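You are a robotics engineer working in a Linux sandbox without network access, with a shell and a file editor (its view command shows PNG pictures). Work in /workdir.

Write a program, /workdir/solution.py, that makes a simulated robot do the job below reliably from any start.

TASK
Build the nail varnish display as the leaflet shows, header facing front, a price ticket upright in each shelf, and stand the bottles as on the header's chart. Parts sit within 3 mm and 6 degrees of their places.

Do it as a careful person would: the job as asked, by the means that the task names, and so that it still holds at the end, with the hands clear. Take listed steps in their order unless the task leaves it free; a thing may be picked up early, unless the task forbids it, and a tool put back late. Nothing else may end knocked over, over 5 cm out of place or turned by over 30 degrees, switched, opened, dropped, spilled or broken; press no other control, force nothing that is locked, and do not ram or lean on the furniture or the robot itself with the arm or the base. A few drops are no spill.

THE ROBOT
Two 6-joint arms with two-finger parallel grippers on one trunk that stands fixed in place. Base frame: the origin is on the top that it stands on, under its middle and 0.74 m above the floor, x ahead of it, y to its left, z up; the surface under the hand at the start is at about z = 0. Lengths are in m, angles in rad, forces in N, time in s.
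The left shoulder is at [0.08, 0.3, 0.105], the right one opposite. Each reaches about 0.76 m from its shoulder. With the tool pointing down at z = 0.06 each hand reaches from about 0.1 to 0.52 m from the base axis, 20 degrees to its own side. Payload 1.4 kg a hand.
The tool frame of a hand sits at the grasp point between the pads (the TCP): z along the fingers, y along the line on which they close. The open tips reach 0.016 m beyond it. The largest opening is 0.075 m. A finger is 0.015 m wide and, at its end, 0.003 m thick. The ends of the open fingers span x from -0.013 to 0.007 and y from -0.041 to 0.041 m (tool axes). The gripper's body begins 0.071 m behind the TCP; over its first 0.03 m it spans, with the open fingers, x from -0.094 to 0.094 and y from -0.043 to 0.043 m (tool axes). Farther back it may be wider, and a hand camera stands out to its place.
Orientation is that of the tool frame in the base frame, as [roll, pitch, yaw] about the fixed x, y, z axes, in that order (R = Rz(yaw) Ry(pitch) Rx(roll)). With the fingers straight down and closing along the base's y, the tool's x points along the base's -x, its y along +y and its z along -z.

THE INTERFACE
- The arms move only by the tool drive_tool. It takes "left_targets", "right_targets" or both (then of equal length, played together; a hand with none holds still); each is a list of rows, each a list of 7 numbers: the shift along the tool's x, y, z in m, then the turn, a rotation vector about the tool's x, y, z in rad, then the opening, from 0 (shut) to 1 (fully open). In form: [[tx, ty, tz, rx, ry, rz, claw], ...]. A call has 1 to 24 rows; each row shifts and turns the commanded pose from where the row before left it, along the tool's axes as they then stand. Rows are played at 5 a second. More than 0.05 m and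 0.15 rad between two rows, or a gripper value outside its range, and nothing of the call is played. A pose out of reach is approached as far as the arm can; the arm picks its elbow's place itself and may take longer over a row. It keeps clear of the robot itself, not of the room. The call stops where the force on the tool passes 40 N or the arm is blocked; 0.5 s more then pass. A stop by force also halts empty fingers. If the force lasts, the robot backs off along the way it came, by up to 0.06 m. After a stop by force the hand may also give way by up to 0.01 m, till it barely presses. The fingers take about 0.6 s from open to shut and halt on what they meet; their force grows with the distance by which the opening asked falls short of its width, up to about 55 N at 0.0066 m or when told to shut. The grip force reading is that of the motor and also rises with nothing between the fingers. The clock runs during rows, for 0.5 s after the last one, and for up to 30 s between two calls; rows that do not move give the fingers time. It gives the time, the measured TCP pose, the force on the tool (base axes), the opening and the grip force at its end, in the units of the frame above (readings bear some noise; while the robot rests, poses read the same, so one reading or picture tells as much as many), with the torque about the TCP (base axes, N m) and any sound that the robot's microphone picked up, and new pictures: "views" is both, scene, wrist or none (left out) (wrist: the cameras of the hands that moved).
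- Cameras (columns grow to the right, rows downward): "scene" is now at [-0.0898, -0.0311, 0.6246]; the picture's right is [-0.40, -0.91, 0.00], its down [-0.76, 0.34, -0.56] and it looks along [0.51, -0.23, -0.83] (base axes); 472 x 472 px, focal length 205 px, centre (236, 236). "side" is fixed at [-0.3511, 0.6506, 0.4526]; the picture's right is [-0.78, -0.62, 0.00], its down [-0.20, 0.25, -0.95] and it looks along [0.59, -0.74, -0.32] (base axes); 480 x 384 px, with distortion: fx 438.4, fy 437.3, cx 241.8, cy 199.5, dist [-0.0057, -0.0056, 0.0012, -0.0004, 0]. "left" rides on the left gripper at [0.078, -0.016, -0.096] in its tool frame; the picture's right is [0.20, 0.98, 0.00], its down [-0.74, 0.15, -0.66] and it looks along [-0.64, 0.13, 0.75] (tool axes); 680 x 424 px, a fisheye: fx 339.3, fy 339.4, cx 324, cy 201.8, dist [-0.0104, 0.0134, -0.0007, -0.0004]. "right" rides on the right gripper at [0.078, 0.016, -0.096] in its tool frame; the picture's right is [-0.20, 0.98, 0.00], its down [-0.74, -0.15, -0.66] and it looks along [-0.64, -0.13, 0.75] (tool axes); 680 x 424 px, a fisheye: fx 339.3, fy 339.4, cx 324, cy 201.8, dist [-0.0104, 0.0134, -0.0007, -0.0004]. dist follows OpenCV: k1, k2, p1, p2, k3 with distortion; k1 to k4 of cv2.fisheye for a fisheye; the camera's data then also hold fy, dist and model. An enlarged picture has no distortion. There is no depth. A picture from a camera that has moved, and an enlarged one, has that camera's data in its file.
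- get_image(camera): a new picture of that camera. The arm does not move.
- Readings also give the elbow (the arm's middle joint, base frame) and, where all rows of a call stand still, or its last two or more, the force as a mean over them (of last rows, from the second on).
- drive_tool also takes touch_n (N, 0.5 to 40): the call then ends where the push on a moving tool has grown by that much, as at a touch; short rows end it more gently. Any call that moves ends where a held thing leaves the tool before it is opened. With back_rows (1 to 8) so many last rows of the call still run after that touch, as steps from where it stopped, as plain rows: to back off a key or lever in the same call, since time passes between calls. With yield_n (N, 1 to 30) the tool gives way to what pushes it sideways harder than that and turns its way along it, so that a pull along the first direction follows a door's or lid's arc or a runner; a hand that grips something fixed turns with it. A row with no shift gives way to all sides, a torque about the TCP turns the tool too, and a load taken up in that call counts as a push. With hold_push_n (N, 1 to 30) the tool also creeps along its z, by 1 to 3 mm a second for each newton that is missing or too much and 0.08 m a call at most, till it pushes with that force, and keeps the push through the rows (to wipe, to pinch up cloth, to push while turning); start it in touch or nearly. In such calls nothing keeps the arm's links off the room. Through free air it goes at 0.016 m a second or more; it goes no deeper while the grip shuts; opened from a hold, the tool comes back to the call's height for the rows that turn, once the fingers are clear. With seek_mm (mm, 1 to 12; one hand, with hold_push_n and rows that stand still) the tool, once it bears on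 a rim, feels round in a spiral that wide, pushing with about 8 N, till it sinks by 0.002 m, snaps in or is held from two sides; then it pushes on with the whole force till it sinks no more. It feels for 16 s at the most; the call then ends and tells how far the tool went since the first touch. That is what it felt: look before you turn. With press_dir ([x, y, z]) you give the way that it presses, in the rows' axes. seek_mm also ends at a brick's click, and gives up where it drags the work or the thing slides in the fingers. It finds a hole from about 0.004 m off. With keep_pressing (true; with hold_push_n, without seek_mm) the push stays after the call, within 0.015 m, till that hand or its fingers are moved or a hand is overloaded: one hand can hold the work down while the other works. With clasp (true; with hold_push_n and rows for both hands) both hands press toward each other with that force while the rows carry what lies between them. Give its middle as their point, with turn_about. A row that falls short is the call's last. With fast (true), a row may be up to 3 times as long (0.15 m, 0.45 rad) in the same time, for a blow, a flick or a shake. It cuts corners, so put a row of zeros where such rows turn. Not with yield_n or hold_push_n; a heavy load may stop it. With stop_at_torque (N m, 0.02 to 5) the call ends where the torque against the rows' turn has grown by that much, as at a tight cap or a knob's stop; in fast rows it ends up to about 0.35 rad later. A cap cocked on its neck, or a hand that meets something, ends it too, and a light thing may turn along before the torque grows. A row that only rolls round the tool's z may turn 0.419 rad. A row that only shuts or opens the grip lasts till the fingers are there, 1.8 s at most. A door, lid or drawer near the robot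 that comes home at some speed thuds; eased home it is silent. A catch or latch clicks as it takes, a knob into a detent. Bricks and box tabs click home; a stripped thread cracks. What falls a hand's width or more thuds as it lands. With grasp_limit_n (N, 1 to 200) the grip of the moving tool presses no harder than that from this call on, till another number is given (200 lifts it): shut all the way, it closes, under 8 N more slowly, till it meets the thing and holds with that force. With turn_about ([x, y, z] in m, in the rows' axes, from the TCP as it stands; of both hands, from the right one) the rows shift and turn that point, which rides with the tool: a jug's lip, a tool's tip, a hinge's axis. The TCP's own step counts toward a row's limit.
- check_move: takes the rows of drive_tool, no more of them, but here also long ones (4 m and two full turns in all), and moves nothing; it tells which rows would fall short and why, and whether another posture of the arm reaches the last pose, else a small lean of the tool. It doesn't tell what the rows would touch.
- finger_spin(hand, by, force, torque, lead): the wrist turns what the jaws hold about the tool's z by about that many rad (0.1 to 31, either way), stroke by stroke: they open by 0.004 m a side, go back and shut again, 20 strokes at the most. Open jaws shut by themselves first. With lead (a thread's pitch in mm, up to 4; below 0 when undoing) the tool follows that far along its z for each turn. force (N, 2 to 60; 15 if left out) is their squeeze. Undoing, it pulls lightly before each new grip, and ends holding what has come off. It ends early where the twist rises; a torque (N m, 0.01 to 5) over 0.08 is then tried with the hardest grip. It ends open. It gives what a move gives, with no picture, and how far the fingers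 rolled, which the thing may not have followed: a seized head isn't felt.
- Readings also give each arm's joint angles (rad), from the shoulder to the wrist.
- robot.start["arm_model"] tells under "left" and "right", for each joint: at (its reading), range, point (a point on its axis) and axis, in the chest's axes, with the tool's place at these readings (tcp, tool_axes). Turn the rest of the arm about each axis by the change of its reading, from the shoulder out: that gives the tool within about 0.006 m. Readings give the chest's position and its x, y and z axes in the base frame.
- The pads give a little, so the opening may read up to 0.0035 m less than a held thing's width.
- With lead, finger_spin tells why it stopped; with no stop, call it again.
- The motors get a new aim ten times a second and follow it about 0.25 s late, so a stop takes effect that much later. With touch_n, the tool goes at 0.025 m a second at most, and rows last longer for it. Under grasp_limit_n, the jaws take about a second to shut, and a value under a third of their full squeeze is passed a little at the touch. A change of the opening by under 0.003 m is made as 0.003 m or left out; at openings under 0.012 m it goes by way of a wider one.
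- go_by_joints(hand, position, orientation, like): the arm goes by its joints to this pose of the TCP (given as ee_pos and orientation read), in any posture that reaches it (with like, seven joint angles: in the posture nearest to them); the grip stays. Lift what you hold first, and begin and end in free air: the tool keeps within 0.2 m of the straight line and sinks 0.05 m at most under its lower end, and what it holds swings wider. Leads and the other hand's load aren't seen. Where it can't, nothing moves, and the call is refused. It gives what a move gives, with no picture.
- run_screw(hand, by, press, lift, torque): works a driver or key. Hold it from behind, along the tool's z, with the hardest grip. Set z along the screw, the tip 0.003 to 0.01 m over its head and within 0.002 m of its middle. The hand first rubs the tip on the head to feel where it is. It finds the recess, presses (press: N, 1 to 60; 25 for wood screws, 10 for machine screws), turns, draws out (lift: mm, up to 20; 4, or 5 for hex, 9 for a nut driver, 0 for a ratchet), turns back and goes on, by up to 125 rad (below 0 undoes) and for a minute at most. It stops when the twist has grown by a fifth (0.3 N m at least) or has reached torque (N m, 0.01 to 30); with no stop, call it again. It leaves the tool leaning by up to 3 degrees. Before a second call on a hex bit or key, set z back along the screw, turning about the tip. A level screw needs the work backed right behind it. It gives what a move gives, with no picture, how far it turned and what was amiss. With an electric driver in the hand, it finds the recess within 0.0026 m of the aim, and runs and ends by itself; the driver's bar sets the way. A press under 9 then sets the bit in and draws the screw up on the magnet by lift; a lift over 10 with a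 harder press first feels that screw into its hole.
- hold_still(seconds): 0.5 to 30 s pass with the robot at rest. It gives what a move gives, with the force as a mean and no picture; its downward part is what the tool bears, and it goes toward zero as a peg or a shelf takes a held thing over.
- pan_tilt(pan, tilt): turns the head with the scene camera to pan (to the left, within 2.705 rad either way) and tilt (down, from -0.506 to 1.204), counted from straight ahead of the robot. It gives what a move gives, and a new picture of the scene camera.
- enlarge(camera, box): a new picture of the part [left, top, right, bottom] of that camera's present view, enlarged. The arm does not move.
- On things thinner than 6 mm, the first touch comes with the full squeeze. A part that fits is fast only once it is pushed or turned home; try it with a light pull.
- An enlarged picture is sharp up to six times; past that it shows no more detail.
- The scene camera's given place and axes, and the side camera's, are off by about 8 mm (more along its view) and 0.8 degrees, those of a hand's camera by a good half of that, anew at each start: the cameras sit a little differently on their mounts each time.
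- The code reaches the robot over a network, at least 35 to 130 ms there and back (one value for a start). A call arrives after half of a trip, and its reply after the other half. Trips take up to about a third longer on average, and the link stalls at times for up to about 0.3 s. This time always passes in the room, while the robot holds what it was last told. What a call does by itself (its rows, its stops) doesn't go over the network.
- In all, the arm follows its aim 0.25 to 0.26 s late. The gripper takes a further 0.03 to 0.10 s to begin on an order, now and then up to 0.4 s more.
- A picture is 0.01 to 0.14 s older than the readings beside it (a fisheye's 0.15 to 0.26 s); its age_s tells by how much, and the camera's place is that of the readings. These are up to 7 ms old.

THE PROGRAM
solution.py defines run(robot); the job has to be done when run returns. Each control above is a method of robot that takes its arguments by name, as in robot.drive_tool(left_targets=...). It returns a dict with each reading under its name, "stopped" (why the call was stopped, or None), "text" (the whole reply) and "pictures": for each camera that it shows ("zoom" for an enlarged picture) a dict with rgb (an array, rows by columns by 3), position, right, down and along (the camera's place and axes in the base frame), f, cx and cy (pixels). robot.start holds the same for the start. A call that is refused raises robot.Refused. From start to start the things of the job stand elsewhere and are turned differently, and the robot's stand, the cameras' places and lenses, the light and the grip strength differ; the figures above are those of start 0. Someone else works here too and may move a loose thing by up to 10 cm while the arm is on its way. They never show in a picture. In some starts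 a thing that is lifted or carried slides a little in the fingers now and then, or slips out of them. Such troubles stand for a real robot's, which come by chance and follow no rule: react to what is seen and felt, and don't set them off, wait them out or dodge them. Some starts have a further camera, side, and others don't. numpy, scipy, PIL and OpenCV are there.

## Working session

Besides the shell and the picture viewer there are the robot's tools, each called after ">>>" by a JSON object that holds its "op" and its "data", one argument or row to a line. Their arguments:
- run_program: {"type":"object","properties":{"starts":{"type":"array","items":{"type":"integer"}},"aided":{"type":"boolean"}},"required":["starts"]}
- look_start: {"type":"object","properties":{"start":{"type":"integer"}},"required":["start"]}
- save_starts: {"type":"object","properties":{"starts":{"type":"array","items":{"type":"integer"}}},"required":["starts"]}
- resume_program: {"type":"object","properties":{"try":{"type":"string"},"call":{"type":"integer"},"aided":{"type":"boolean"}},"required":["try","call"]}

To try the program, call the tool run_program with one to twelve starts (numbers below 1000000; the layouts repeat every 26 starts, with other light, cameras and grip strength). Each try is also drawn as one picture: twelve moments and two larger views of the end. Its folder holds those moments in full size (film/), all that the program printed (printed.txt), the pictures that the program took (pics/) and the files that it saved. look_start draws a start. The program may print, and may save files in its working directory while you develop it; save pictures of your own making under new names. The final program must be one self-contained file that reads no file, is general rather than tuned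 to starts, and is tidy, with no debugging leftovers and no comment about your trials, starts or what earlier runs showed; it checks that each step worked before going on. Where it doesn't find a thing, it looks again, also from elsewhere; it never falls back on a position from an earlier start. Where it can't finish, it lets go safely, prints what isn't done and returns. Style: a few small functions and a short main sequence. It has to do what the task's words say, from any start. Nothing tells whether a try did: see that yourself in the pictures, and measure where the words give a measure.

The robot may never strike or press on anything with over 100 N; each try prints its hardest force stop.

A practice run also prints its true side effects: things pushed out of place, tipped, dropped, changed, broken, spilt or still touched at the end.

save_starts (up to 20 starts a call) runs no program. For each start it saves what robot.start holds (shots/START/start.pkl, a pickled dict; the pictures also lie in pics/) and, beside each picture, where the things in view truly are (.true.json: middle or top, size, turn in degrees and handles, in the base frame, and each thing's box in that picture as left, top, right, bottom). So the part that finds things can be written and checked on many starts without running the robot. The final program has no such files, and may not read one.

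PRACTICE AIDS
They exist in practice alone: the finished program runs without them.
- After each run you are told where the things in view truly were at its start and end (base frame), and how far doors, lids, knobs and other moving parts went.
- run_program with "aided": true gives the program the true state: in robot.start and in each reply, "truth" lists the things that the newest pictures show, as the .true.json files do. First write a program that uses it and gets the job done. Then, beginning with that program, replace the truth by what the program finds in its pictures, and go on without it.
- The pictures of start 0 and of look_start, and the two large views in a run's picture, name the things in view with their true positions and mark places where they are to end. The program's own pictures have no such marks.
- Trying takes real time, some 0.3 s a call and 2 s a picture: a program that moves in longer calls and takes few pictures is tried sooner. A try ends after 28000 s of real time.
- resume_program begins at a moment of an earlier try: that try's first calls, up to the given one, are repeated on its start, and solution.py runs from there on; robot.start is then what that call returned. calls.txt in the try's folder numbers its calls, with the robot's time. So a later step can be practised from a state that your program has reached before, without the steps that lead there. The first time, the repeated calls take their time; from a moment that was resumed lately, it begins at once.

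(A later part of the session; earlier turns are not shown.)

```bash
cd /workdir; cat src/3_vision.py src/4_arm.py
```

```text
# ---------------------------------------------------------------- vision

TINTS = {'pink': (305, 368, .12, .75), 'purple': (250, 305, .2, 1), 'yellow': (44, 70, .5, 1), 'white': (0, 360, 0, .3),
         'any': (0, 360, 0, 1)}


class View:
    """A pinhole picture with its camera's pose, and the balls of the robot that may hide things in it."""

    def __init__(self, image, pose, lens, balls):
        self.image = cv2.GaussianBlur(image.astype(np.float32), (0, 0), .7)
        self.pose, self.focal, self.centre, self.balls = pose, lens[0, 0], lens[:2, 2], balls
        self.size, self.maps = np.array(image.shape[1::-1]), {}

    @property
    def eye(self):
        return self.pose[:3, 3]

    def pixels(self, points):
        local = (points - self.eye) @ self.pose[:3, :3]
        return self.focal * local[..., :2] / np.maximum(local[..., 2:], 1e-4) + self.centre

    def shows(self, points):
        pixels = self.pixels(points)
        return ((pixels > 3) & (pixels < self.size - 4)).all(-1)

    def sees(self, points, boxes):
        seen = self.shows(points)
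        seen[seen] = ~behind_boxes(self.eye, points[seen], boxes, .7 * MM) & ~behind_balls(self.eye, points[seen], self.balls, 1.5 * MM)
        return seen

    def colours(self, pixels):
        spots = pixels.reshape(len(pixels), -1, 2).astype(np.float32)
        found = cv2.remap(self.image, spots, None, cv2.INTER_LINEAR, borderMode=cv2.BORDER_REPLICATE)
        return found.reshape(pixels.shape[:-1] + (3,))

    def look_up(self, table, pixels, shrink=1, layer=0):
        x, y = (np.clip((pixels[..., k] + .5) / shrink, 0, table.shape[2 - k] - 1).astype(int) for k in (0, 1))
        return table[layer, y, x]

    def tinted(self, tint, points):
        """Whether the picture has this tint at, or right beside, the points."""
        if tint not in self.maps:
            hue, saturation, value = cv2.split(cv2.cvtColor(self.image, cv2.COLOR_RGB2HSV))
            low, high, pale, deep = TINTS[tint]
            mask = ((hue - low) % 360 <= high - low) & (saturation >= pale) & (saturation <= deep) & (value > 25)
            self.maps[tint] = np.pad(ndimage.maximum_filter(mask, 5)[1:-1, 1:-1], 1)[None]
        return self.look_up(self.maps[tint], self.pixels(points))

    def edginess(self, shrink):
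        """For eight directions, how strong an edge runs that way at each pixel of the shrunken picture."""
        if shrink not in self.maps:
            small = cv2.resize(self.image, None, fx=1 / shrink, fy=1 / shrink, interpolation=cv2.INTER_AREA)
            dx, dy = cv2.Sobel(small, -1, 1, 0) / 8, cv2.Sobel(small, -1, 0, 1) / 8
            xx, xy, yy = (dx * dx).sum(-1), (dx * dy).sum(-1), (dy * dy).sum(-1)
            strength, layers = np.sqrt(xx + yy), []
            for sin, cos in ((np.sin(a), np.cos(a)) for a in np.arange(8) * np.pi / 8):
                share = (xx * sin ** 2 - 2 * xy * sin * cos + yy * cos ** 2) / (xx + yy + 1e-6)
                layers.append(np.pad(cv2.GaussianBlur(share ** 3 * strength / (strength + 8), (0, 0), 1)[1:-1, 1:-1], 1))
            self.maps[shrink] = np.array(layers, np.float32)
        return self.maps[shrink]


def facing(view, kind, poses):
    """Bottles are turned about their axis to face the camera; other parts stay as they are."""
    if kind != 'bottle':
        return poses
    eye = inv(poses) @ np.r_[view.eye, 1]
    return poses @ frame(turn=Z * np.arctan2(eye[..., :1], -eye[..., 1:2]))


def seen_edges(view, shape, pose, boxes):
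    """Points and directions, in the part's axes, of the edges in view, and their share of those that face the camera."""
    points, along, face, other_face, rounding = np.split(shape.edges, [3, 6, 9, 12], 1)
    eye = apply(inv(pose), view.eye)
    sight = unit(eye - points)
    a, b = (face * sight).sum(1), (other_face * sight).sum(1)
    outward = unit(np.cross(along, sight))
    outward *= np.sign((outward * (face + other_face)).sum(1))[:, None]
    points = points + rounding * (np.where((a * b < 0)[:, None], outward, unit(face + other_face)) - face - other_face)
    turned_to = (np.maximum(a, b) > .05) & ((a == b) | ~behind_boxes(eye, points, shape.boxes, -.4 * MM))
    seen = np.flatnonzero(turned_to)[view.sees(apply(pose, points[turned_to]), boxes)]
    return points[seen], along[seen], len(seen) / max(1, turned_to.sum())


def edge_scores(view, points, along, poses, step, faces=None):
    """How well edges lie on the picture's edges at each pose, with a tolerance of about half a step."""
    depth = max((poses[:, :3, 3].mean(0) - view.eye) @ view.pose[:3, 2], distance(poses, view.pose).mean() / 2)
    shrink = int(np.clip(round(.6 * step * view.focal / depth), 1, 8))
    scores = []
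    for some in np.array_split(poses, len(poses) // 2000 + 1):
        pixels = view.pixels(apply(some, points))
        run = view.pixels(apply(some, points + along * MM)) - pixels
        layer = np.round(np.arctan2(run[..., 1], run[..., 0]) * 8 / np.pi).astype(int) % 8
        found = view.look_up(view.edginess(shrink), pixels, shrink, layer)
        if faces is not None:
            sight = (inv(some) @ np.r_[view.eye, 1])[:, None, :3] - points
            found = found * (np.maximum((sight * faces[:, :3]).sum(-1), (sight * faces[:, 3:]).sum(-1)) > 0)
        scores.append(found.mean(1))
    return np.concatenate(scores)


def edge_offsets(view, pixels, normals, reach):
    """Places and weights of the picture's edges along each normal."""
    steps = np.arange(-reach - 2, reach + 3)
    sideways = np.array([-1.5, 0, 1.5])[:, None] * (normals[:, ::-1] * [-1, 1])[:, None, None]
    patch = view.colours(pixels[:, None, None] + steps[:, None, None] * normals[:, None, None] + sideways)
    slope = np.linalg.norm((patch[:, 2:] - patch[:, :-2]).mean(2), axis=-1) / 2
    askew = np.linalg.norm(patch[:, 2:-2, 2] - patch[:, 2:-2, 0], axis=-1) / 3
    a, b, c = slope[:, :-2], slope[:, 1:-1], slope[:, 2:]
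    peak = (b > a) & (b >= c) & (b > 1)
    weights = peak * b / (b + 2.5) * b ** 2 / (b ** 2 + 6 * askew ** 2 + 1e-6)
    return steps[2:-2] + peak * .5 * (a - c) / np.minimum(a - 2 * b + c, -1e-6), weights


class Fit:
    """A part's pose pulled from a start onto the picture's edges, and toward a guess that has the given covariance.

    It tells how well the edges match, what share of them is seen, and whether the part would be in plain view.
    """

    def __init__(self, view, kind, start, guess, covariance, boxes):
        self.pose, self.quality, self.seen, self.plain, shape = start, 0, 0, False, SHAPES[kind]
        points, along, share = seen_edges(view, shape, start, boxes)
        if len(points) < 12:
            return
        prior, rows = 4 * np.linalg.inv(covariance), np.arange(len(points))
        for width in (3, 2, 1.5, 1, 1):
            world = apply(self.pose, points)
            pixels = view.pixels(world)
            normals = unit(view.pixels(apply(self.pose, points + along * 1e-4)) - pixels)[:, ::-1] * [1, -1]
            places, weights = edge_offsets(view, pixels, normals, int(2.5 * width) + 2)
            local = (world - view.eye) @ view.pose[:3, :3]
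            pull = view.focal / local[:, 2:] * np.c_[normals, -(normals * local[:, :2]).sum(1) / local[:, 2]]
            pull = pull @ view.pose[:3, :3].T @ self.pose[:3, :3]
            jacobian, drift, step = np.c_[pull, np.cross(points, pull)], offset(guess, self.pose), np.zeros(6)
            for _ in range(4):
                match = weights * np.exp(-.5 * ((places - (jacobian @ step)[:, None]) / width) ** 2)
                best = match.argmax(1)
                weighted = jacobian.T * match[rows, best] / width ** 2
                step = np.linalg.solve(weighted @ jacobian + prior, weighted @ places[rows, best] - prior @ drift)
            self.pose = self.pose @ twist(step)
        spots = apply(self.pose, shape.tinted)
        tinted = view.tinted(shape.tint, spots[view.sees(spots, boxes)])
        self.quality = match[rows, best].mean() / shape.crisp * min(1, (tinted.sum() + 2) / (.85 * len(tinted) + 2))
        self.seen = share
        self.plain = share > .5 and breadth(view.eye, kind, start) > .3 and local[:, 2].mean() / view.focal < 1.15 * MM
        self.covariance = 4 * np.linalg.inv(weighted @ jacobian + prior)


def best_apart(poses, scores, count, apart):
    """The best poses, none of which lies like a better one."""
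    marks = np.c_[poses[:, :3, 3], poses[:, :3, 0] * 40 * MM]
    scores, chosen = scores.copy(), []
    while len(chosen) < count and scores.max() > 0:
        chosen.append(scores.argmax())
        scores[np.linalg.norm(marks - marks[chosen[-1]], axis=1) < apart] = 0
    return poses[chosen]


def track(view, kind, guess, covariance, boxes):
    """The best fit among poses that are drawn ever more closely round the guess."""
    turned_back = inv(facing(view, kind, guess)) @ guess
    guess, covariance = guess @ inv(turned_back), restated(covariance, turned_back)
    points, along, _ = seen_edges(view, SHAPES[kind], guess, boxes)
    starts = [guess]
    if len(points) >= 12:
        thin, root = len(points) // 120 + 1, np.linalg.cholesky(covariance)
        step = np.sqrt(np.trace(covariance[:3, :3]) + np.trace(covariance[3:, 3:]) * (points ** 2).sum(1).mean()) / 4
        draws = np.zeros((30, 6))
        for scale in .4 ** np.arange(1 + max(0, np.log(step / MM) / np.log(2.5))):
            draws = np.repeat(draws, int(30 + 120 * scale * min(1, step / (8 * MM))), 0)
            draws += scale * RANDOM.normal(size=draws.shape) @ root.T
            scores = edge_scores(view, points[::thin], along[::thin], guess @ twist(draws), step * scale)
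            draws = draws[np.argsort(-scores)[:30]]
        starts += list(best_apart(guess @ twist(draws), np.arange(30., 0, -1), 4, MM))
    fits = [Fit(view, kind, start, guess, covariance, boxes) for start in starts]
    drifts = [offset(guess, fit.pose) for fit in fits]
    best = fits[np.argmax([fit.quality - .004 * drift @ np.linalg.solve(covariance, drift) for fit, drift in zip(fits, drifts)])]
    best.pose = best.pose @ turned_back
    return best


def spread(shifts, turns):
    """A covariance from deviations in mm and degrees."""
    return np.diag(np.r_[np.multiply(shifts, MM), np.multiply(turns, DEG)] ** 2)


def resting_spread(kind):
    leans = {'side': (1, 2), 'header': (2, 1), 'ticket': (4, 1)}.get(kind, (.7, .7))
    return spread((4, 4, 2), (*leans, .01 if kind == 'bottle' else 2))


def breadth(eye, kind, poses):
    """How large a part looks from the eye, as a share of its largest face: little where it is seen edge-on."""
    size = np.ptp(SHAPES[kind].edges[:, :3], axis=0)
    return abs(unit((inv(poses) @ np.r_[eye, 1])[..., :3] - Z * size[2] / 2)) @ (size.min() / size)


def detect(view, kind, boxes, places):
    """Fits, best first, of parts of one kind that rest at any of the places, turned any way."""
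    shape, poses = SHAPES[kind], []
    places = places + Z * rest_height(kind)
    places = places[box_distance(places, boxes) > 8 * MM]
    for yaw in [0] if kind == 'bottle' else np.arange(0, 360, 4) * DEG:
        turned = apply(frame(turn=Z * yaw), shape.tinted)
        left = places[view.tinted(shape.tint, places + turned[0])]
        left = left[view.tinted(shape.tint, left[:, None] + turned).mean(1) > .8]
        poses.append(frame(left, Z * yaw))
    poses = np.concatenate(poses)
    for count, keep in ((25, 3000), (200, 1000)):
        if not len(poses):
            return []
        poses = facing(view, kind, poses)
        edges = shape.edges[::len(shape.edges) // count + 1]
        scores = edge_scores(view, edges[:, :3], edges[:, 3:6], poses, 3 * MM * (2 if count < 50 else 1), edges[:, 6:12])
        scores *= breadth(view.eye, kind, poses) ** .15
        best = np.argsort(-scores)[:keep]
        poses, scores = poses[best], scores[best]
    fits = []
    for pose in best_apart(poses, scores, 6 + 3 * COUNTS[kind], 9 * MM):
        hidden_by = np.vstack([boxes, placed(shape.holder, pose)])
        fits.append(track(view, kind, pose, resting_spread(kind) / 4, hidden_by))
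    return sorted(fits, key=lambda fit: -fit.quality * breadth(view.eye, kind, fit.pose) ** .15)


# ---------------------------------------------------------------- the arms

UPPER_ARM, FOREARM, WRIST, ELBOW_KINK = .264, .2522, .074, .2403
WRIST_TO_TCP = np.array([.044, 0, .1663])
JOINT_RANGE = np.array([(-2.5, 2.5), (-1.536, 2.059), (ELBOW_KINK + .1, 3.054), (-1.536, 1.536), (-1.536, 1.536), (-2.059, 2.059)])
PARKED = np.array([0, -27, 70, 15, 0, 0]) * DEG
FRICTION = np.array([.25, -.7, .9, -.65, .7, .55]) * DEG  # dead band of each joint, signed to shake against each other
STIFFNESS = np.array([8, 8, 8, 2, 1, 1])  # of the joints, relative to each other
WIDEST, LENS = 75 * MM, np.array([.078, 0, -.096])


def link_poses(joints):
    """Upper arm, forearm, wrist and tool, from a point on the turning axis at shoulder height."""
    q = np.moveaxis(np.asarray(joints), -1, 0)[..., None]
    upper = frame(turn=Z * q[0]) @ frame(X * .02, Y * q[1])
    fore = upper @ frame(Z * UPPER_ARM, Y * (q[2] - ELBOW_KINK))
    wrist = fore @ frame(Z * FOREARM, Y * (q[3] + ELBOW_KINK))
    return upper, fore, wrist, wrist @ frame(Z * WRIST, -X * q[4]) @ frame(turn=Z * q[5]) @ frame(WRIST_TO_TCP)


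def joints_for(tool):
    """The inverse of link_poses; a pose out of reach gives a straight elbow."""
    axes = tool[..., :3, :3]
    x, y, z = np.moveaxis(tool[..., :3, 3] - axes @ WRIST_TO_TCP, -1, 0)
    swing = np.arctan2(y, x)
    cos, sin = np.cos(swing)[..., None], np.sin(swing)[..., None]
    out, side, up = cos * axes[..., 0, :] + sin * axes[..., 1, :], cos * axes[..., 1, :] - sin * axes[..., 0, :], axes[..., 2, :]
    pitch = np.arctan2(out[..., 2], up[..., 2]) % (2 * np.pi)
    across = np.cos(pitch)[..., None] * out - np.sin(pitch)[..., None] * up
    r, h = np.hypot(x, y) - .02 - WRIST * np.sin(pitch), z - WRIST * np.cos(pitch)
    bend = np.arccos(np.clip((r * r + h * h - UPPER_ARM ** 2 - FOREARM ** 2) / (2 * UPPER_ARM * FOREARM), -1, 1))
    shoulder = np.arctan2(r, h) - np.arctan2(FOREARM * np.sin(bend), UPPER_ARM + FOREARM * np.cos(bend))
    return np.stack([swing, shoulder, bend + ELBOW_KINK, pitch - shoulder - bend - ELBOW_KINK,
                     np.arcsin(np.clip(side[..., 2], -1, 1)), np.arctan2(-across[..., 1], across[..., 0])], -1)


def row_of_balls(a, b, radius):
    count = int(np.linalg.norm(np.subtract(b, a)) / max(1.4 * radius, 4)) + 2
    return np.c_[np.linspace(a, b, count), np.full(count, radius)] * MM


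def hand_balls(side):
    """The gripper's body, its motor and the camera on its stalk."""
    body = [row_of_balls((x, -29, -76), (x, 29, -76), 15) for x in (-82, -60, -44, -26, -7)]
    return np.vstack(body + [row_of_balls((-44, 0, -110), (-44, 0, -175), 31), row_of_balls((-85, -8, -102), (-85, 8, -102), 16),
                             row_of_balls((-15, 0, -125), (70, side * 15, -114), 8), np.array([89, side * 18, -110, 19]) * MM])


FINGER_ROWS = ((14.5, -4, 1.5), (9, -9, 2), (2, -16, 2.5), (-6, -23, 3.2), (-15, -31, 4.8), (-26, -40, 7), (-38, -52, 10),
               (-52, -75, 13), (-61, -9, 17))
FINGER_BALLS = np.vstack([row_of_balls((7 - r, way * r, z), (back, way * r, z), r) for z, back, r in FINGER_ROWS for way in (-1, 1)])
ARM_BALLS = (row_of_balls((0, 0, -60), (0, 0, 0), 50), row_of_balls((0, 0, 50), (0, 0, 264), 40),
             row_of_balls((-45, 0, 30), (0, 0, 252), 42), row_of_balls((-55, 0, 74), (55, 0, 74), 33))
STAND_BALLS, INNER_BALLS = len(ARM_BALLS[0]) + 1, sum(map(len, ARM_BALLS))
MAST = boxes_of([(-45, 45, -45, 45, 0, 30), (-200, 25, -35, 35, 0, 700)])
# The robot keeps these balls on its hand away from its mast, its stands' plates and its upper arm.
GUARD_BALLS = np.array([(-22, 0, -18, 51), (-40, 0, -78, 70), (90, 0, -110, 22)]) * MM
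GUARDED = np.vstack([MAST, boxes_of([(-103, 103, y - 115, y + 115, 0, 56) for y in (-300, 300)])])
GUARDED_ARM = np.vstack([row_of_balls((-20, 0, -10), (-20, 0, 0), 75), row_of_balls((0, 0, 50), (0, 0, 264), 44)])


class Arm:
    """One arm. Its joints and tool pose are the true ones, as far as the calibration knows them.

    The errors are six numbers each for its stand, its camera's mount, its joints, and the joints' passing play.
    """

    def __init__(self, robot, name, errors):
        self.robot, self.name, self.errors, self.hand = robot, name, errors, hand_balls(1 if name == 'right' else -1)
        points = np.array(robot.start['arm_model'][name]['point'])
        self.shoulder = frame(np.r_[points[0, :2], points[1, 2]] + robot.start['chest position'])
        self.opening, self.load, self.hold, self.bias, self.calibrated = WIDEST, None, None, np.zeros(6), False
        self.read(robot.start)
        self.aim = self.reading

    def read(self, reply):
        self.reading = frame(reply[self.name + '_ee_pos'], Rotation.from_euler('xyz', reply[self.name + '_orientation']).as_rotvec())
        self.gap, self.force = reply[self.name + '_finger_gap'], np.array(reply[self.name + '_force'])
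        if self.load:
            self.load.pose = self.tool @ self.hold

    @property
    def stand(self):
        return self.shoulder @ twist(self.errors[:6])

    @property
    def misreading(self):
        return self.errors[12:18] + self.errors[18:]

    @property
    def joints(self):
        return joints_for(inv(self.shoulder) @ self.reading) + self.misreading

    @property
    def aimed(self):
        return joints_for(inv(self.shoulder) @ self.aim) + self.misreading - self.bias

    @property
    def tool(self):
        return self.tool_at(self.joints)

    def tool_at(self, joints):
        return self.stand @ link_poses(joints)[3]

    def solve(self, tools):
        return joints_for(inv(self.stand) @ tools)

    def solve_leaning(self, tools, pivots, most):
        """Joints for the tool poses; where the wrist needs it, the hand is tipped outward about the pivots, by no more than most."""
        axes = unit(np.cross(pivots - self.stand[:3, 3], Z))
        joints = np.array([self.solve(frame(pivots, axes * lean) @ frame(-pivots) @ tools) for lean in np.linspace(0, most, 5)])
        return np.take_along_axis(joints, np.minimum(self.leeway(joints), 4 * DEG).argmax(0)[None, ..., None], 0)[0]

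    def leeway(self, joints):
        """How far, in rad, the joints are from their stops, from a straight elbow and from a wrist over the shoulder."""
        read = joints - self.misreading
        slopes = np.sin(np.cumsum(read[..., 1:4], -1) - [0, ELBOW_KINK, 0])
        straight = (np.minimum(joints, read)[..., 2] - ELBOW_KINK - .15) / 2
        room = np.minimum(read - JOINT_RANGE[:, 0], JOINT_RANGE[:, 1] - read).min(-1)
        return np.minimum(np.minimum(room, straight), 4 * slopes @ [UPPER_ARM, FOREARM, WRIST])

    def guard_room(self, joints):
        """How far the hand is from where the robot would stop it for coming too near to itself."""
        upper, *_, tool = link_poses(joints + self.bias - self.misreading)
        to_arm = np.linalg.norm(apply(inv(upper) @ tool, GUARD_BALLS[:, :3])[..., None, :] - GUARDED_ARM[:, :3], axis=-1) - GUARDED_ARM[:, 3]
        to_body = box_distance(apply(self.shoulder @ tool, GUARD_BALLS[:, :3]), GUARDED)
        return (np.minimum(to_arm.min(-1), to_body) - GUARD_BALLS[:, 3]).min(-1)

    def balls(self, joints, gap, laden=False):
        """Centres and radii of balls that cover the stand, the arm, the hand, the load if asked, and the fingers."""
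        links = [self.stand @ pose for pose in link_poses(joints)]
        tool = links[-1]
        parts = [*zip([np.broadcast_to(self.stand, tool.shape)] + links, ARM_BALLS + (self.hand,)), (tool, FINGER_BALLS)]
        if laden and self.load:
            parts.insert(-1, (tool @ self.hold, SHAPES[self.load.kind].balls))
        centres = [apply(pose, balls[:, :3]) for pose, balls in parts]
        centres[-1] += np.sign(FINGER_BALLS[:, 1:2]) * (np.asarray(gap)[..., None] / 2 * tool[..., :3, 1])[..., None, :]
        return np.concatenate(centres, -2), np.concatenate([balls[:, 3] for _, balls in parts])

    def true_camera(self, given):
        """The true pose of a hand camera's picture, from the pose that came with it."""
        lens = frame(apply(inv(self.reading), given[:3, 3]))
        return self.tool @ lens @ twist(self.errors[6:12]) @ inv(lens) @ inv(self.reading) @ given

    def play(self, path, **options):
        """Sends a row for each set of joints, or several where the step is long."""
        aims, opening = [self.aim], float(np.clip(self.opening / WIDEST, 0, 1))
        for aim in self.shoulder @ link_poses(np.clip(np.array(path) + self.bias - self.misreading, *JOINT_RANGE.T))[3]:
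            step = offset(aims[-1], aim)
            for left in range(int(max(np.linalg.norm(step[:3]) / .048, np.linalg.norm(step[3:]) / .145)) + 1, 0, -1):
                aims.append(aims[-1] @ twist(offset(aims[-1], aim) / left))
        for some in (aims[first:first + 25] for first in range(0, len(aims) - 1, 24)):
            rows = {self.name + '_targets': [[*map(float, offset(a, b)), opening] for a, b in zip(some, some[1:])]}
            if 'fall short' in self.robot.check_move(**rows)['text']:
                raise Trouble(f'the {self.name} arm cannot go there')
            reply = self.robot.drive_tool(**rows, **options)
            self.read(reply)
            self.aim = self.reading if reply['stopped'] else some[-1]
            if reply['stopped']:
                raise Trouble(f'{self.name} arm: {reply["stopped"]}')

    def glide(self, path, shake=1.):
        """Follows a path. A shake on every joint takes the friction out of them; it fades at the end."""
        sizes = np.broadcast_to(shake, len(path))
        sizes = np.r_[sizes[0] / 2, sizes[1:], sizes[-1] * np.array([.85, .7, .55, .4] if sizes[-1] else []), 0, 0]
        path = np.array([*path] + [path[-1]] * (len(sizes) - len(path)))
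        shaken = path + (2.7 * sizes * (-1) ** np.arange(len(path)))[:, None] * FRICTION
        self.play(np.where(self.guard_room(shaken)[:, None] > 0, shaken, path))

    def line(self, step, *poses):
        """Joints along the straight ways from where the tool is through these poses."""
        tools = []
        for start, end in zip((self.tool, *poses), poses):
            move = offset(start, end)
            count = int(np.hypot(np.linalg.norm(move[:3]), .2 * np.linalg.norm(move[3:])) / step) + 1
            tools += list(start @ twist(np.linspace(0, 1, count + 1)[1:, None] * move))
        return self.solve(np.array(tools))

    def give(self):
        """How the joints yield to a push on the load from below, for each metre that the load is raised by it."""
        heights = (self.tool_at(self.joints + 1e-4 * np.eye(7, 6)) @ self.hold)[:, 2, 3]
        slopes = (heights[:6] - heights[6]) / 1e-4
        return slopes / STIFFNESS / (slopes ** 2 / STIFFNESS).sum()

    def settle(self, goal, tolerance=MM):
        """Glides to a tool pose nearby, in free air, and learns the bias that brings the joints exactly there."""
        for gain in (.8, .5, .35):
            self.glide(self.line(4.5 * MM, *[goal] * 4))
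            miss = offset(self.tool, goal)
            miss = np.linalg.norm(miss[:3]) + .05 * np.linalg.norm(miss[3:])
            self.bias = np.clip(self.bias + gain * min(1, miss / (2 * MM)) * (self.solve(goal) - self.joints), -1.5 * DEG, 1.5 * DEG)
            if miss < tolerance:
                break

    def holds(self, width):
        return self.gap > max(width / 4, width - 5 * MM)

    def grip(self, opening, force=200):
        self.opening = opening
        self.play([self.aimed] * (3 if force > 55 else 7), grasp_limit_n=force)
```

```bash
cd /workdir; cat src/5_world.py
```

```text
# ---------------------------------------------------------------- what the robot knows

TABLE = (0, .75, -.95, .65)  # the stretch of x and y that is surveyed
ROBOT_FOOT = boxes_of([(0, 60, -430, 430, 0, 30), (0, 100, 175, 425, 0, 5), (0, 100, -425, -175, 0, 5)])
GOOD_FIT, LOST_FIT = .45, .3


class Thing:
    """A part, with the holder that it came in and, once it is built in, the number of its seat."""

    def __init__(self, kind, pose, eye):
        self.kind, self.pose, self.seat, self.colours, self.weights = kind, pose, None, [], []
        self.racked, self.surveyed, self.first_seen_from, self.vagueness = True, None, eye, np.inf
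        self.sure, self.inspections = False, 0

    @property
    def boxes(self):
        return placed(SHAPES[self.kind].boxes, self.pose)

    @property
    def holder(self):
        return placed(SHAPES[self.kind].holder, self.levelled) if self.racked else NO_BOXES

    @property
    def levelled(self):
        return frame([*self.pose[:2, 3], rest_height(self.kind)], Z * yaw_of(self.pose))

    def sighted(self, view, pose):
        """Takes a pose that is news, or seen from nearer and steeper. A find is sure once it is seen from a second side."""
        sight = view.eye - pose[:3, 3]
        self.sure |= unit(sight) @ unit(self.first_seen_from - pose[:3, 3]) < np.cos(15 * DEG)
        vagueness = max(.3, sight @ sight / max(sight[2], MM))
        news = distance(pose, self.pose) > 16 * MM * vagueness or pose[:3, 0] @ self.pose[:3, 0] < 0
        if vagueness < 1.2 * self.vagueness or news or self.seat is not None:
            self.pose, self.vagueness = pose, vagueness

    def note_colours(self, view, boxes):
        """Notes a bottle's colour, or those of the header's chart, apart from how brightly they are lit."""
        if self.kind in ('bottle', 'header'):
            points = apply(facing(view, self.kind, self.pose), VARNISH if self.kind == 'bottle' else CHART)
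            seen, rgb = view.sees(points, boxes), view.colours(view.pixels(points))
            shades = rgb / (rgb.max(1, keepdims=True) + 30)
            if self.kind == 'bottle' and seen.mean() > .6:
                self.colours.append(np.median(shades[seen], 0))
            elif self.kind == 'header' and seen.all() and unit(points[4] - view.eye) @ self.pose[:3, 1] > .3:
                self.colours.append(shades)
            self.weights += [distance(self.pose, view.pose) ** -2] * (len(self.colours) - len(self.weights))


def boxes_of_all(things):
    return np.vstack([NO_BOXES] + [thing.boxes for thing in things])


def camera_pose(picture):
    axes = np.c_[picture['right'], picture['down'], picture['along']]
    return frame(picture['position'], Rotation.from_matrix(axes).as_rotvec())


def lens_matrix(picture):
    return np.array([[picture['f'], 0, picture['cx'] - .5], [0, picture['f'], picture['cy'] - .5], [0, 0, 1]])


def table_mosaic(robot, balls):
    """Enlarged pieces of the scene camera's picture, joined into a view straight down with 1 mm to a pixel."""
    whole = robot.get_image(camera='scene')['pictures']['scene']
    eye, side = np.array(whole['position']), whole['rgb'].shape[1] // 4
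    pose, lens = frame(eye, np.pi * unit(X - Y)), dict(f=eye[2] / MM, cx=(TABLE[3] - eye[1]) / MM, cy=800 - eye[0] / MM)
    wide = View(whole['rgb'], camera_pose(whole), lens_matrix(whole), balls)
    table = grid(np.arange(.05, TABLE[1], .02), np.arange(*TABLE[2:], .02), [0])
    corners = np.unique(wide.pixels(table[wide.shows(table)]) // side, axis=0).astype(int) * side
    pieces = [robot.enlarge(camera='scene', box=[x, y, x + side, y + side])['pictures']['zoom'] for x, y in corners.tolist()]
    mosaic = None
    for piece in [whole] + pieces:
        warp = lens_matrix(piece) @ camera_pose(piece)[:3, :3].T @ pose[:3, :3] @ inv(lens_matrix(lens))
        image = np.dstack([piece['rgb'], np.ones(piece['rgb'].shape[:2])]).astype(np.float32)
        image = cv2.warpPerspective(image, warp, (1600, 900), flags=cv2.INTER_LINEAR | cv2.WARP_INVERSE_MAP)
        image, covered = image[..., :3], image[..., 3] > .999
        if mosaic is None:
            mosaic = image
        elif covered.any():
            mosaic[covered] = image[covered] * mosaic[covered].mean() / image[covered].mean()
    return View(mosaic, pose, lens_matrix(lens), balls)


class Room:
    """Everything that is no part of the job, as tall as it could be from how it covers the bare table in the mosaic."""
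    CELL, CORNER = 10 * MM, np.array([-.3, TABLE[2], 0])
    CELLS = CORNER + CELL * grid(range(115), range(160), range(60)).reshape(115, 160, 60, 3)

    def __init__(self, view):
        self.view, self.fields = view, {}
        self.floor = grid(np.arange(*TABLE[:2], 5 * MM), np.arange(*TABLE[2:], 5 * MM), [0]).reshape(150, -1, 3)
        hue, saturation, value = cv2.split(cv2.cvtColor(view.colours(view.pixels(self.floor)), cv2.COLOR_RGB2HSV))
        tints = np.dstack([np.cos(hue * DEG), np.sin(hue * DEG)]) * saturation[..., None]
        middle = (self.floor[..., 0] < .5) & (abs(self.floor[..., 1]) < .4)
        usual = np.median(tints[middle], 0)
        unlike = np.linalg.norm(tints - usual, axis=-1) / np.linalg.norm(usual) + (value < .35 * np.median(value[middle]))
        self.armed = behind_balls(view.eye, self.floor, view.balls, 25 * MM)
        self.on_table = np.maximum.accumulate(((unlike < .18) & ~self.armed).sum(0) > 6)  # a wall stands at its right end
        self.bare = ndimage.median_filter(unlike < .35, 3) & self.on_table

    def places(self, reach, boxes):
        """Points of the table, 3 mm apart, that are within reach of where it is bare or hidden by the boxes."""
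        near = ndimage.distance_transform_edt(~self.free_floor(boxes)) * 5 * MM <= reach
        points = grid(np.arange(.02, TABLE[1], 3 * MM), np.arange(*TABLE[2:], 3 * MM), [0])
        return points[self.on_floor(near, points)]

    def hiding_places(self, boxes):
        """Points of the table where the mosaic shows something else, and where nothing known stands."""
        points = self.places(.03, boxes)[::23]
        return points[~self.on_floor(self.bare, points) & (box_distance(points, boxes) > 15 * MM)]

    def free_floor(self, boxes):
        hidden = self.armed | behind_boxes(self.view.eye, self.floor, boxes, 14 * MM)
        nearest = ndimage.distance_transform_edt(hidden, (5, 1), return_distances=False, return_indices=True)
        return self.bare[tuple(nearest)] & self.on_table

    def on_floor(self, mask, points):
        cells = np.round((points[..., :2] - self.floor[0, 0, :2]) / (5 * MM)).astype(int) + 1
        return np.pad(mask, 1)[np.clip(cells[..., 0], 1, len(mask) + 1), np.clip(cells[..., 1], 0, mask.shape[1] + 1)]

    def rebuild(self, boxes, arms):
        """For each arm, a field of distances to the room, the mast and the other arm where that is parked."""
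        cells, eye, ahead = self.CELLS, self.view.eye, np.clip(self.CELLS, [.04, -1, 0], [1, 1, .5])
        covered = ~self.on_floor(self.free_floor(boxes), eye + (ahead - eye) * eye[2] / (eye[2] - ahead[..., 2:]))
        filled = np.logical_and.accumulate(covered, 2)
        filled[..., 15:] = ndimage.grey_opening(filled[..., 15:], (4, 4, 1))  # what is thin is not taken to be tall
        for level in range(60):  # the leaflets at the back lean away
            filled[80:, :, level] &= np.roll(filled[..., level], round(level * np.tan(20 * DEG)), 0)[80:]
        filled |= box_distance(cells, MAST) == 0
        for arm, other in (arms, arms[::-1]):
            taken = filled.copy()
            for centre, radius in zip(*other.balls(PARKED, WIDEST)):
                i, j, k = (slice(max(0, n - 6), n + 7) for n in np.round((centre - self.CORNER) / self.CELL).astype(int))
                taken[i, j, k] |= np.linalg.norm(cells[i, j, k] - centre, axis=-1) < radius + self.CELL
            self.fields[arm.name] = (ndimage.distance_transform_edt(~taken) - .5).astype(np.float32) * self.CELL

    def block(self, boxes):
        for field in self.fields.values():
            field[..., :20] = np.minimum(field[..., :20], box_distance(self.CELLS[:, :, :20], boxes))

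    def clearance(self, arm, points):
        cells = np.moveaxis((points - self.CORNER) / self.CELL, -1, 0)
        return ndimage.map_coordinates(self.fields[arm.name], cells, order=1, mode='nearest')


class World:
    """The things, the room and the arms, with a Kalman filter over the arms' errors and the place of the display's base."""

    def __init__(self, robot):
        self.robot, self.things, self.holders, self.room, self.site = robot, [], ROBOT_FOOT[1:], None, None
        self.errors, self.covariance, self.scene_error, self.setbacks = np.zeros(54), np.zeros((54, 54)), np.eye(4), 0
        self.arms = [Arm(robot, name, self.errors[24 * k:24 * k + 24]) for k, name in enumerate(('left', 'right'))]
        own = block_diag(spread((7,) * 3, (.5,) * 3), spread((4,) * 3, (1,) * 3), np.eye(6) * (2.2 * DEG) ** 2)
        self.covariance[:42, :42] = block_diag(own, np.zeros((6, 6)), own)
        stands = np.r_[0:6, 24:30]
        shared = np.vstack([np.block([[np.eye(3), -np.cross(arm.shoulder[:3, 3], np.eye(3)).T], [np.zeros((3, 3)), np.eye(3)]])
                            for arm in self.arms])
        self.covariance[np.ix_(stands, stands)] += shared @ spread((10, 10, 3), (1.4, 1.4, 1)) @ shared.T

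    def of(self, kind):
        return [thing for thing in self.things if thing.kind == kind]

    def loose(self, kind):
        return [thing for thing in self.of(kind) if thing.seat is None]

    def seated(self, kind, number):
        return next((thing for thing in self.of(kind) if thing.seat == number), None)

    def seat(self, kind, number):
        return self.base.pose @ SEATS[kind][number]

    def holding(self, thing):
        return any(arm.load is thing for arm in self.arms)

    def movable(self, *without):
        """The things that can be put aside."""
        return [thing for thing in self.loose('bottle') + self.loose('shelf') if thing not in without]

    def missing(self):
        return [kind for kind, count in COUNTS.items() if len(self.of(kind)) < count]

    def doubtful(self):
        """The things that need another look: unconfirmed finds, and those whose colours are wanted."""
        coloured = self.loose('bottle') + [header for header in self.of('header') if header.seat is not None]
        return [thing for thing in self.things if not thing.sure or thing in coloured and not thing.colours]

    @property
    def ready_arms(self):
        return [arm for arm in self.arms if arm.calibrated]

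    @property
    def base(self):
        return self.of('base')[0]

    def boxes(self, *without):
        return np.vstack([self.holders, *(thing.holder for thing in self.things),
                          boxes_of_all(thing for thing in self.things if thing not in without)])

    def robot_balls(self):
        return np.vstack([np.column_stack(arm.balls(arm.joints, arm.gap)) for arm in self.arms])

    def survey(self):
        """Finds the things and the room with the scene camera, while the arms are parked."""
        view = table_mosaic(self.robot, self.robot_balls())
        view.pose = view.pose @ self.scene_error
        self.room = Room(view)
        if self.of('base'):
            self.find_display(view)
        fits = self.observe(view, [thing for thing in self.things if thing.kind != 'base' and not self.holding(thing)])
        self.discover(view)
        for thing in self.things:
            thing.surveyed = thing.pose if thing not in fits else fits[thing].pose if fits[thing].quality > GOOD_FIT else None
        self.map_room()

    def find_display(self, view):
        """Follows the base, with all that is built on it, if it has been shifted."""
        boxes = self.boxes(self.base, *(thing for thing in self.things if thing.seat is not None))
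        near, *far = (track(view, 'base', self.base.pose, spread((size, size, 2), (.3, .3, size / 3)), boxes) for size in (4, 20, 50, 50))
        far = max(far, key=lambda fit: fit.quality)
        if far.quality > max(near.quality + .1, LOST_FIT):
            self.shift_display(far.pose)

    def shift_display(self, pose):
        self.move_base(frame([*pose[:2, 3], 0], Z * yaw_of(pose)))
        self.forget(48, spread((8, 8, 0), (0, 0, 3)))

    def align_scene(self):
        """Corrects the scene camera's pose so that it agrees with the hands' cameras on where the things are."""
        def misses(error):
            view.pose = given @ twist(error)
            return np.r_[(view.pixels(points) - pixels).ravel() / 4, error / np.repeat([10 * MM, DEG], 3)]

        view, given = self.room.view, self.room.view.pose
        pairs = [[apply(pose, SHAPES[thing.kind].balls[[0, -1], :3]) for pose in (thing.pose, thing.surveyed)]
                 for thing in self.things if thing.surveyed is not None]
        points, pixels = np.vstack([pair[0] for pair in pairs]), view.pixels(np.vstack([pair[1] for pair in pairs]))
        error = twist(least_squares(misses, np.zeros(6), loss='soft_l1').x)
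        view.pose, self.scene_error = given @ error, self.scene_error @ error
        self.room = Room(view)

    def map_room(self):
        self.room.rebuild(np.vstack([self.boxes(), ROBOT_FOOT[:1]]), self.arms)

    def look(self, arm, things=None):
        """Takes a picture with a hand's camera and learns from it, of these things or of all; gives the view and the fits."""
        picture = self.robot.enlarge(camera=arm.name, box=[112, 0, 536, 424])['pictures']['zoom']
        given = camera_pose(picture)
        self.forget(24 * self.arms.index(arm) + 18, np.eye(6) * (.12 * DEG) ** 2)
        view = View(picture['rgb'], arm.true_camera(given), lens_matrix(picture), self.robot_balls())
        fits = {}
        if self.of('base'):
            fits[self.base] = self.calibrate(arm, given, view)
            view.pose, view.balls = arm.true_camera(given), self.robot_balls()
        if arm.load:
            fits[arm.load] = self.follow_load(arm, view)
        if arm.calibrated:
            fits.update(self.observe(view, [thing for thing in (self.things if things is None else things) if thing not in fits]))
            if things is None:
                self.discover(view)
        return view, fits

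    def follow_load(self, arm, view):
        """Finds how the load lies in the fingers, where it may have slid."""
        guess, boxes = arm.tool @ arm.hold, self.boxes(arm.load)
        for slide in (spread((3, 1, 3), (1, 3, 1)), spread((7, 1.5, 7), (2, 12, 2))):
            fit = track(view, arm.load.kind, guess, restated(slide, inv(arm.hold)), boxes)
            if fit.quality > GOOD_FIT:
                arm.load.pose, arm.hold = fit.pose, inv(arm.tool) @ fit.pose
                break
        return fit

    def forget(self, first, covariance):
        """Starts six of the filter's numbers afresh."""
        part = slice(first, first + 6)
        self.errors[part] = self.covariance[part] = self.covariance[:, part] = 0
        self.covariance[part, part] = covariance

    def calibrate(self, arm, given, view):
        """Corrects the arm's errors and the base's place from where the base appears in the view."""
        def miss(errors):
            self.errors[:] = errors
            return offset(self.base.pose @ twist(errors[48:]), arm.true_camera(given) @ seen)

        seen, errors = inv(view.pose) @ self.base.pose, self.errors.copy()
        slopes = np.array([miss(errors + step) for step in 1e-5 * np.eye(len(errors))]).T / 1e-5
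        self.errors[:] = errors
        self.covariance[48:, 48:] += spread((.2, .2, 0), (0, 0, .1))
        expected = slopes @ self.covariance @ slopes.T
        fit = track(view, 'base', self.base.pose, expected + spread((3, 3, 1), (.3, .3, 1)), self.boxes(self.base))
        if fit.quality < GOOD_FIT or fit.seen < .1:
            return fit
        seen, self.base.sure = inv(view.pose) @ fit.pose, True
        if miss(errors) @ np.linalg.solve(expected + fit.covariance, miss(errors)) > 30:
            self.covariance[48:, 48:] += spread((5, 5, 0), (0, 0, 2))
        gain = self.covariance @ slopes.T @ inv(slopes @ self.covariance @ slopes.T + fit.covariance)
        for _ in range(3):
            now = self.errors.copy()
            self.errors[:] = errors - gain @ (miss(now) - slopes @ (now - errors))
        self.covariance -= gain @ slopes @ self.covariance
        self.covariance = (self.covariance + self.covariance.T) / 2
        self.move_base(self.base.pose @ twist(self.errors[48:]))
        self.errors[48:] = 0
        return fit

    def move_base(self, pose):
        change = pose @ inv(self.base.pose)
        for thing in self.things:
            if thing.kind == 'base' or thing.seat is not None:
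                thing.pose = change @ thing.pose

    def locate(self, view, thing):
        """Fits a thing near where it should be; one that has not been handled yet may also stand the other way round."""
        boxes, covariance = self.boxes(thing), resting_spread(thing.kind) * (1 if thing.sure else 4)
        if thing.seat is not None:
            return track(view, thing.kind, self.seat(thing.kind, thing.seat), spread((2, 2, 2), (1.2, 1.2, 1)), boxes)
        guess = thing.pose if abs(thing.pose[2, 3] - rest_height(thing.kind)) > 12 * MM else thing.levelled
        fit = track(view, thing.kind, guess, covariance, boxes)
        if thing.racked and fit.plain and thing.kind in ('side', 'shelf', 'header'):
            turned = track(view, thing.kind, guess @ frame(turn=Z * np.pi), 4 * resting_spread(thing.kind), boxes)
            return turned if turned.plain and turned.quality > fit.quality + .1 else fit
        return fit

    def observe(self, view, things):
        """Fits those of the things that should be in view; a loose one that is plainly not there is forgotten."""
        fits = {}
        for thing in things:
            fit = fits[thing] = self.locate(view, thing)
            if fit.quality > GOOD_FIT and (fit.seen > .15 if thing.sure else fit.plain):
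                thing.sighted(view, fit.pose)
                thing.note_colours(view, self.boxes(thing))
            elif fit.quality < LOST_FIT and fit.plain and thing.seat is None and not self.holding(thing):
                self.remove(thing)
        return fits

    def discover(self, view):
        """Searches the view for the things that are not yet known."""
        for kind in sorted(self.missing(), key=('base', 'header', 'side', 'ticket', 'bottle', 'shelf').index):
            places = self.room.places({'base': .1, 'bottle': .02}.get(kind, .04), self.boxes())
            for fit in detect(view, kind, self.boxes(), places[view.shows(places)]):
                thing = Thing(kind, fit.pose, view.eye)
                apart = box_distance(apply(fit.pose, SHAPES[kind].balls[:, :3]), boxes_of_all(self.things)) > SHAPES[kind].balls[:, 3]
                if fit.quality > GOOD_FIT and fit.plain and apart.all() and kind in self.missing():
                    thing.sighted(view, thing.levelled)
                    thing.note_colours(view, self.boxes())
                    self.things.append(thing)

    def remove(self, thing):
        """Forgets a thing; the arms keep off its place until the room is mapped anew."""
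        self.things = [other for other in self.things if other is not thing]
        self.room.block(np.vstack([thing.boxes, thing.holder]))

    def bottle_seats(self):
        """Matches the loose bottles' colours to the chart's dots for the seats that are still empty."""
        bottles, seats = self.loose('bottle'), [n for n in range(COUNTS['bottle']) if not self.seated('bottle', n)]
        chart, *colours = (np.average(thing.colours, 0, thing.weights) for thing in self.of('header') + bottles)
        rows, columns = linear_sum_assignment(((chart[seats, None] - colours) ** 2).sum(-1))
        return {seats[row]: bottles[column] for row, column in zip(rows, columns)}
```

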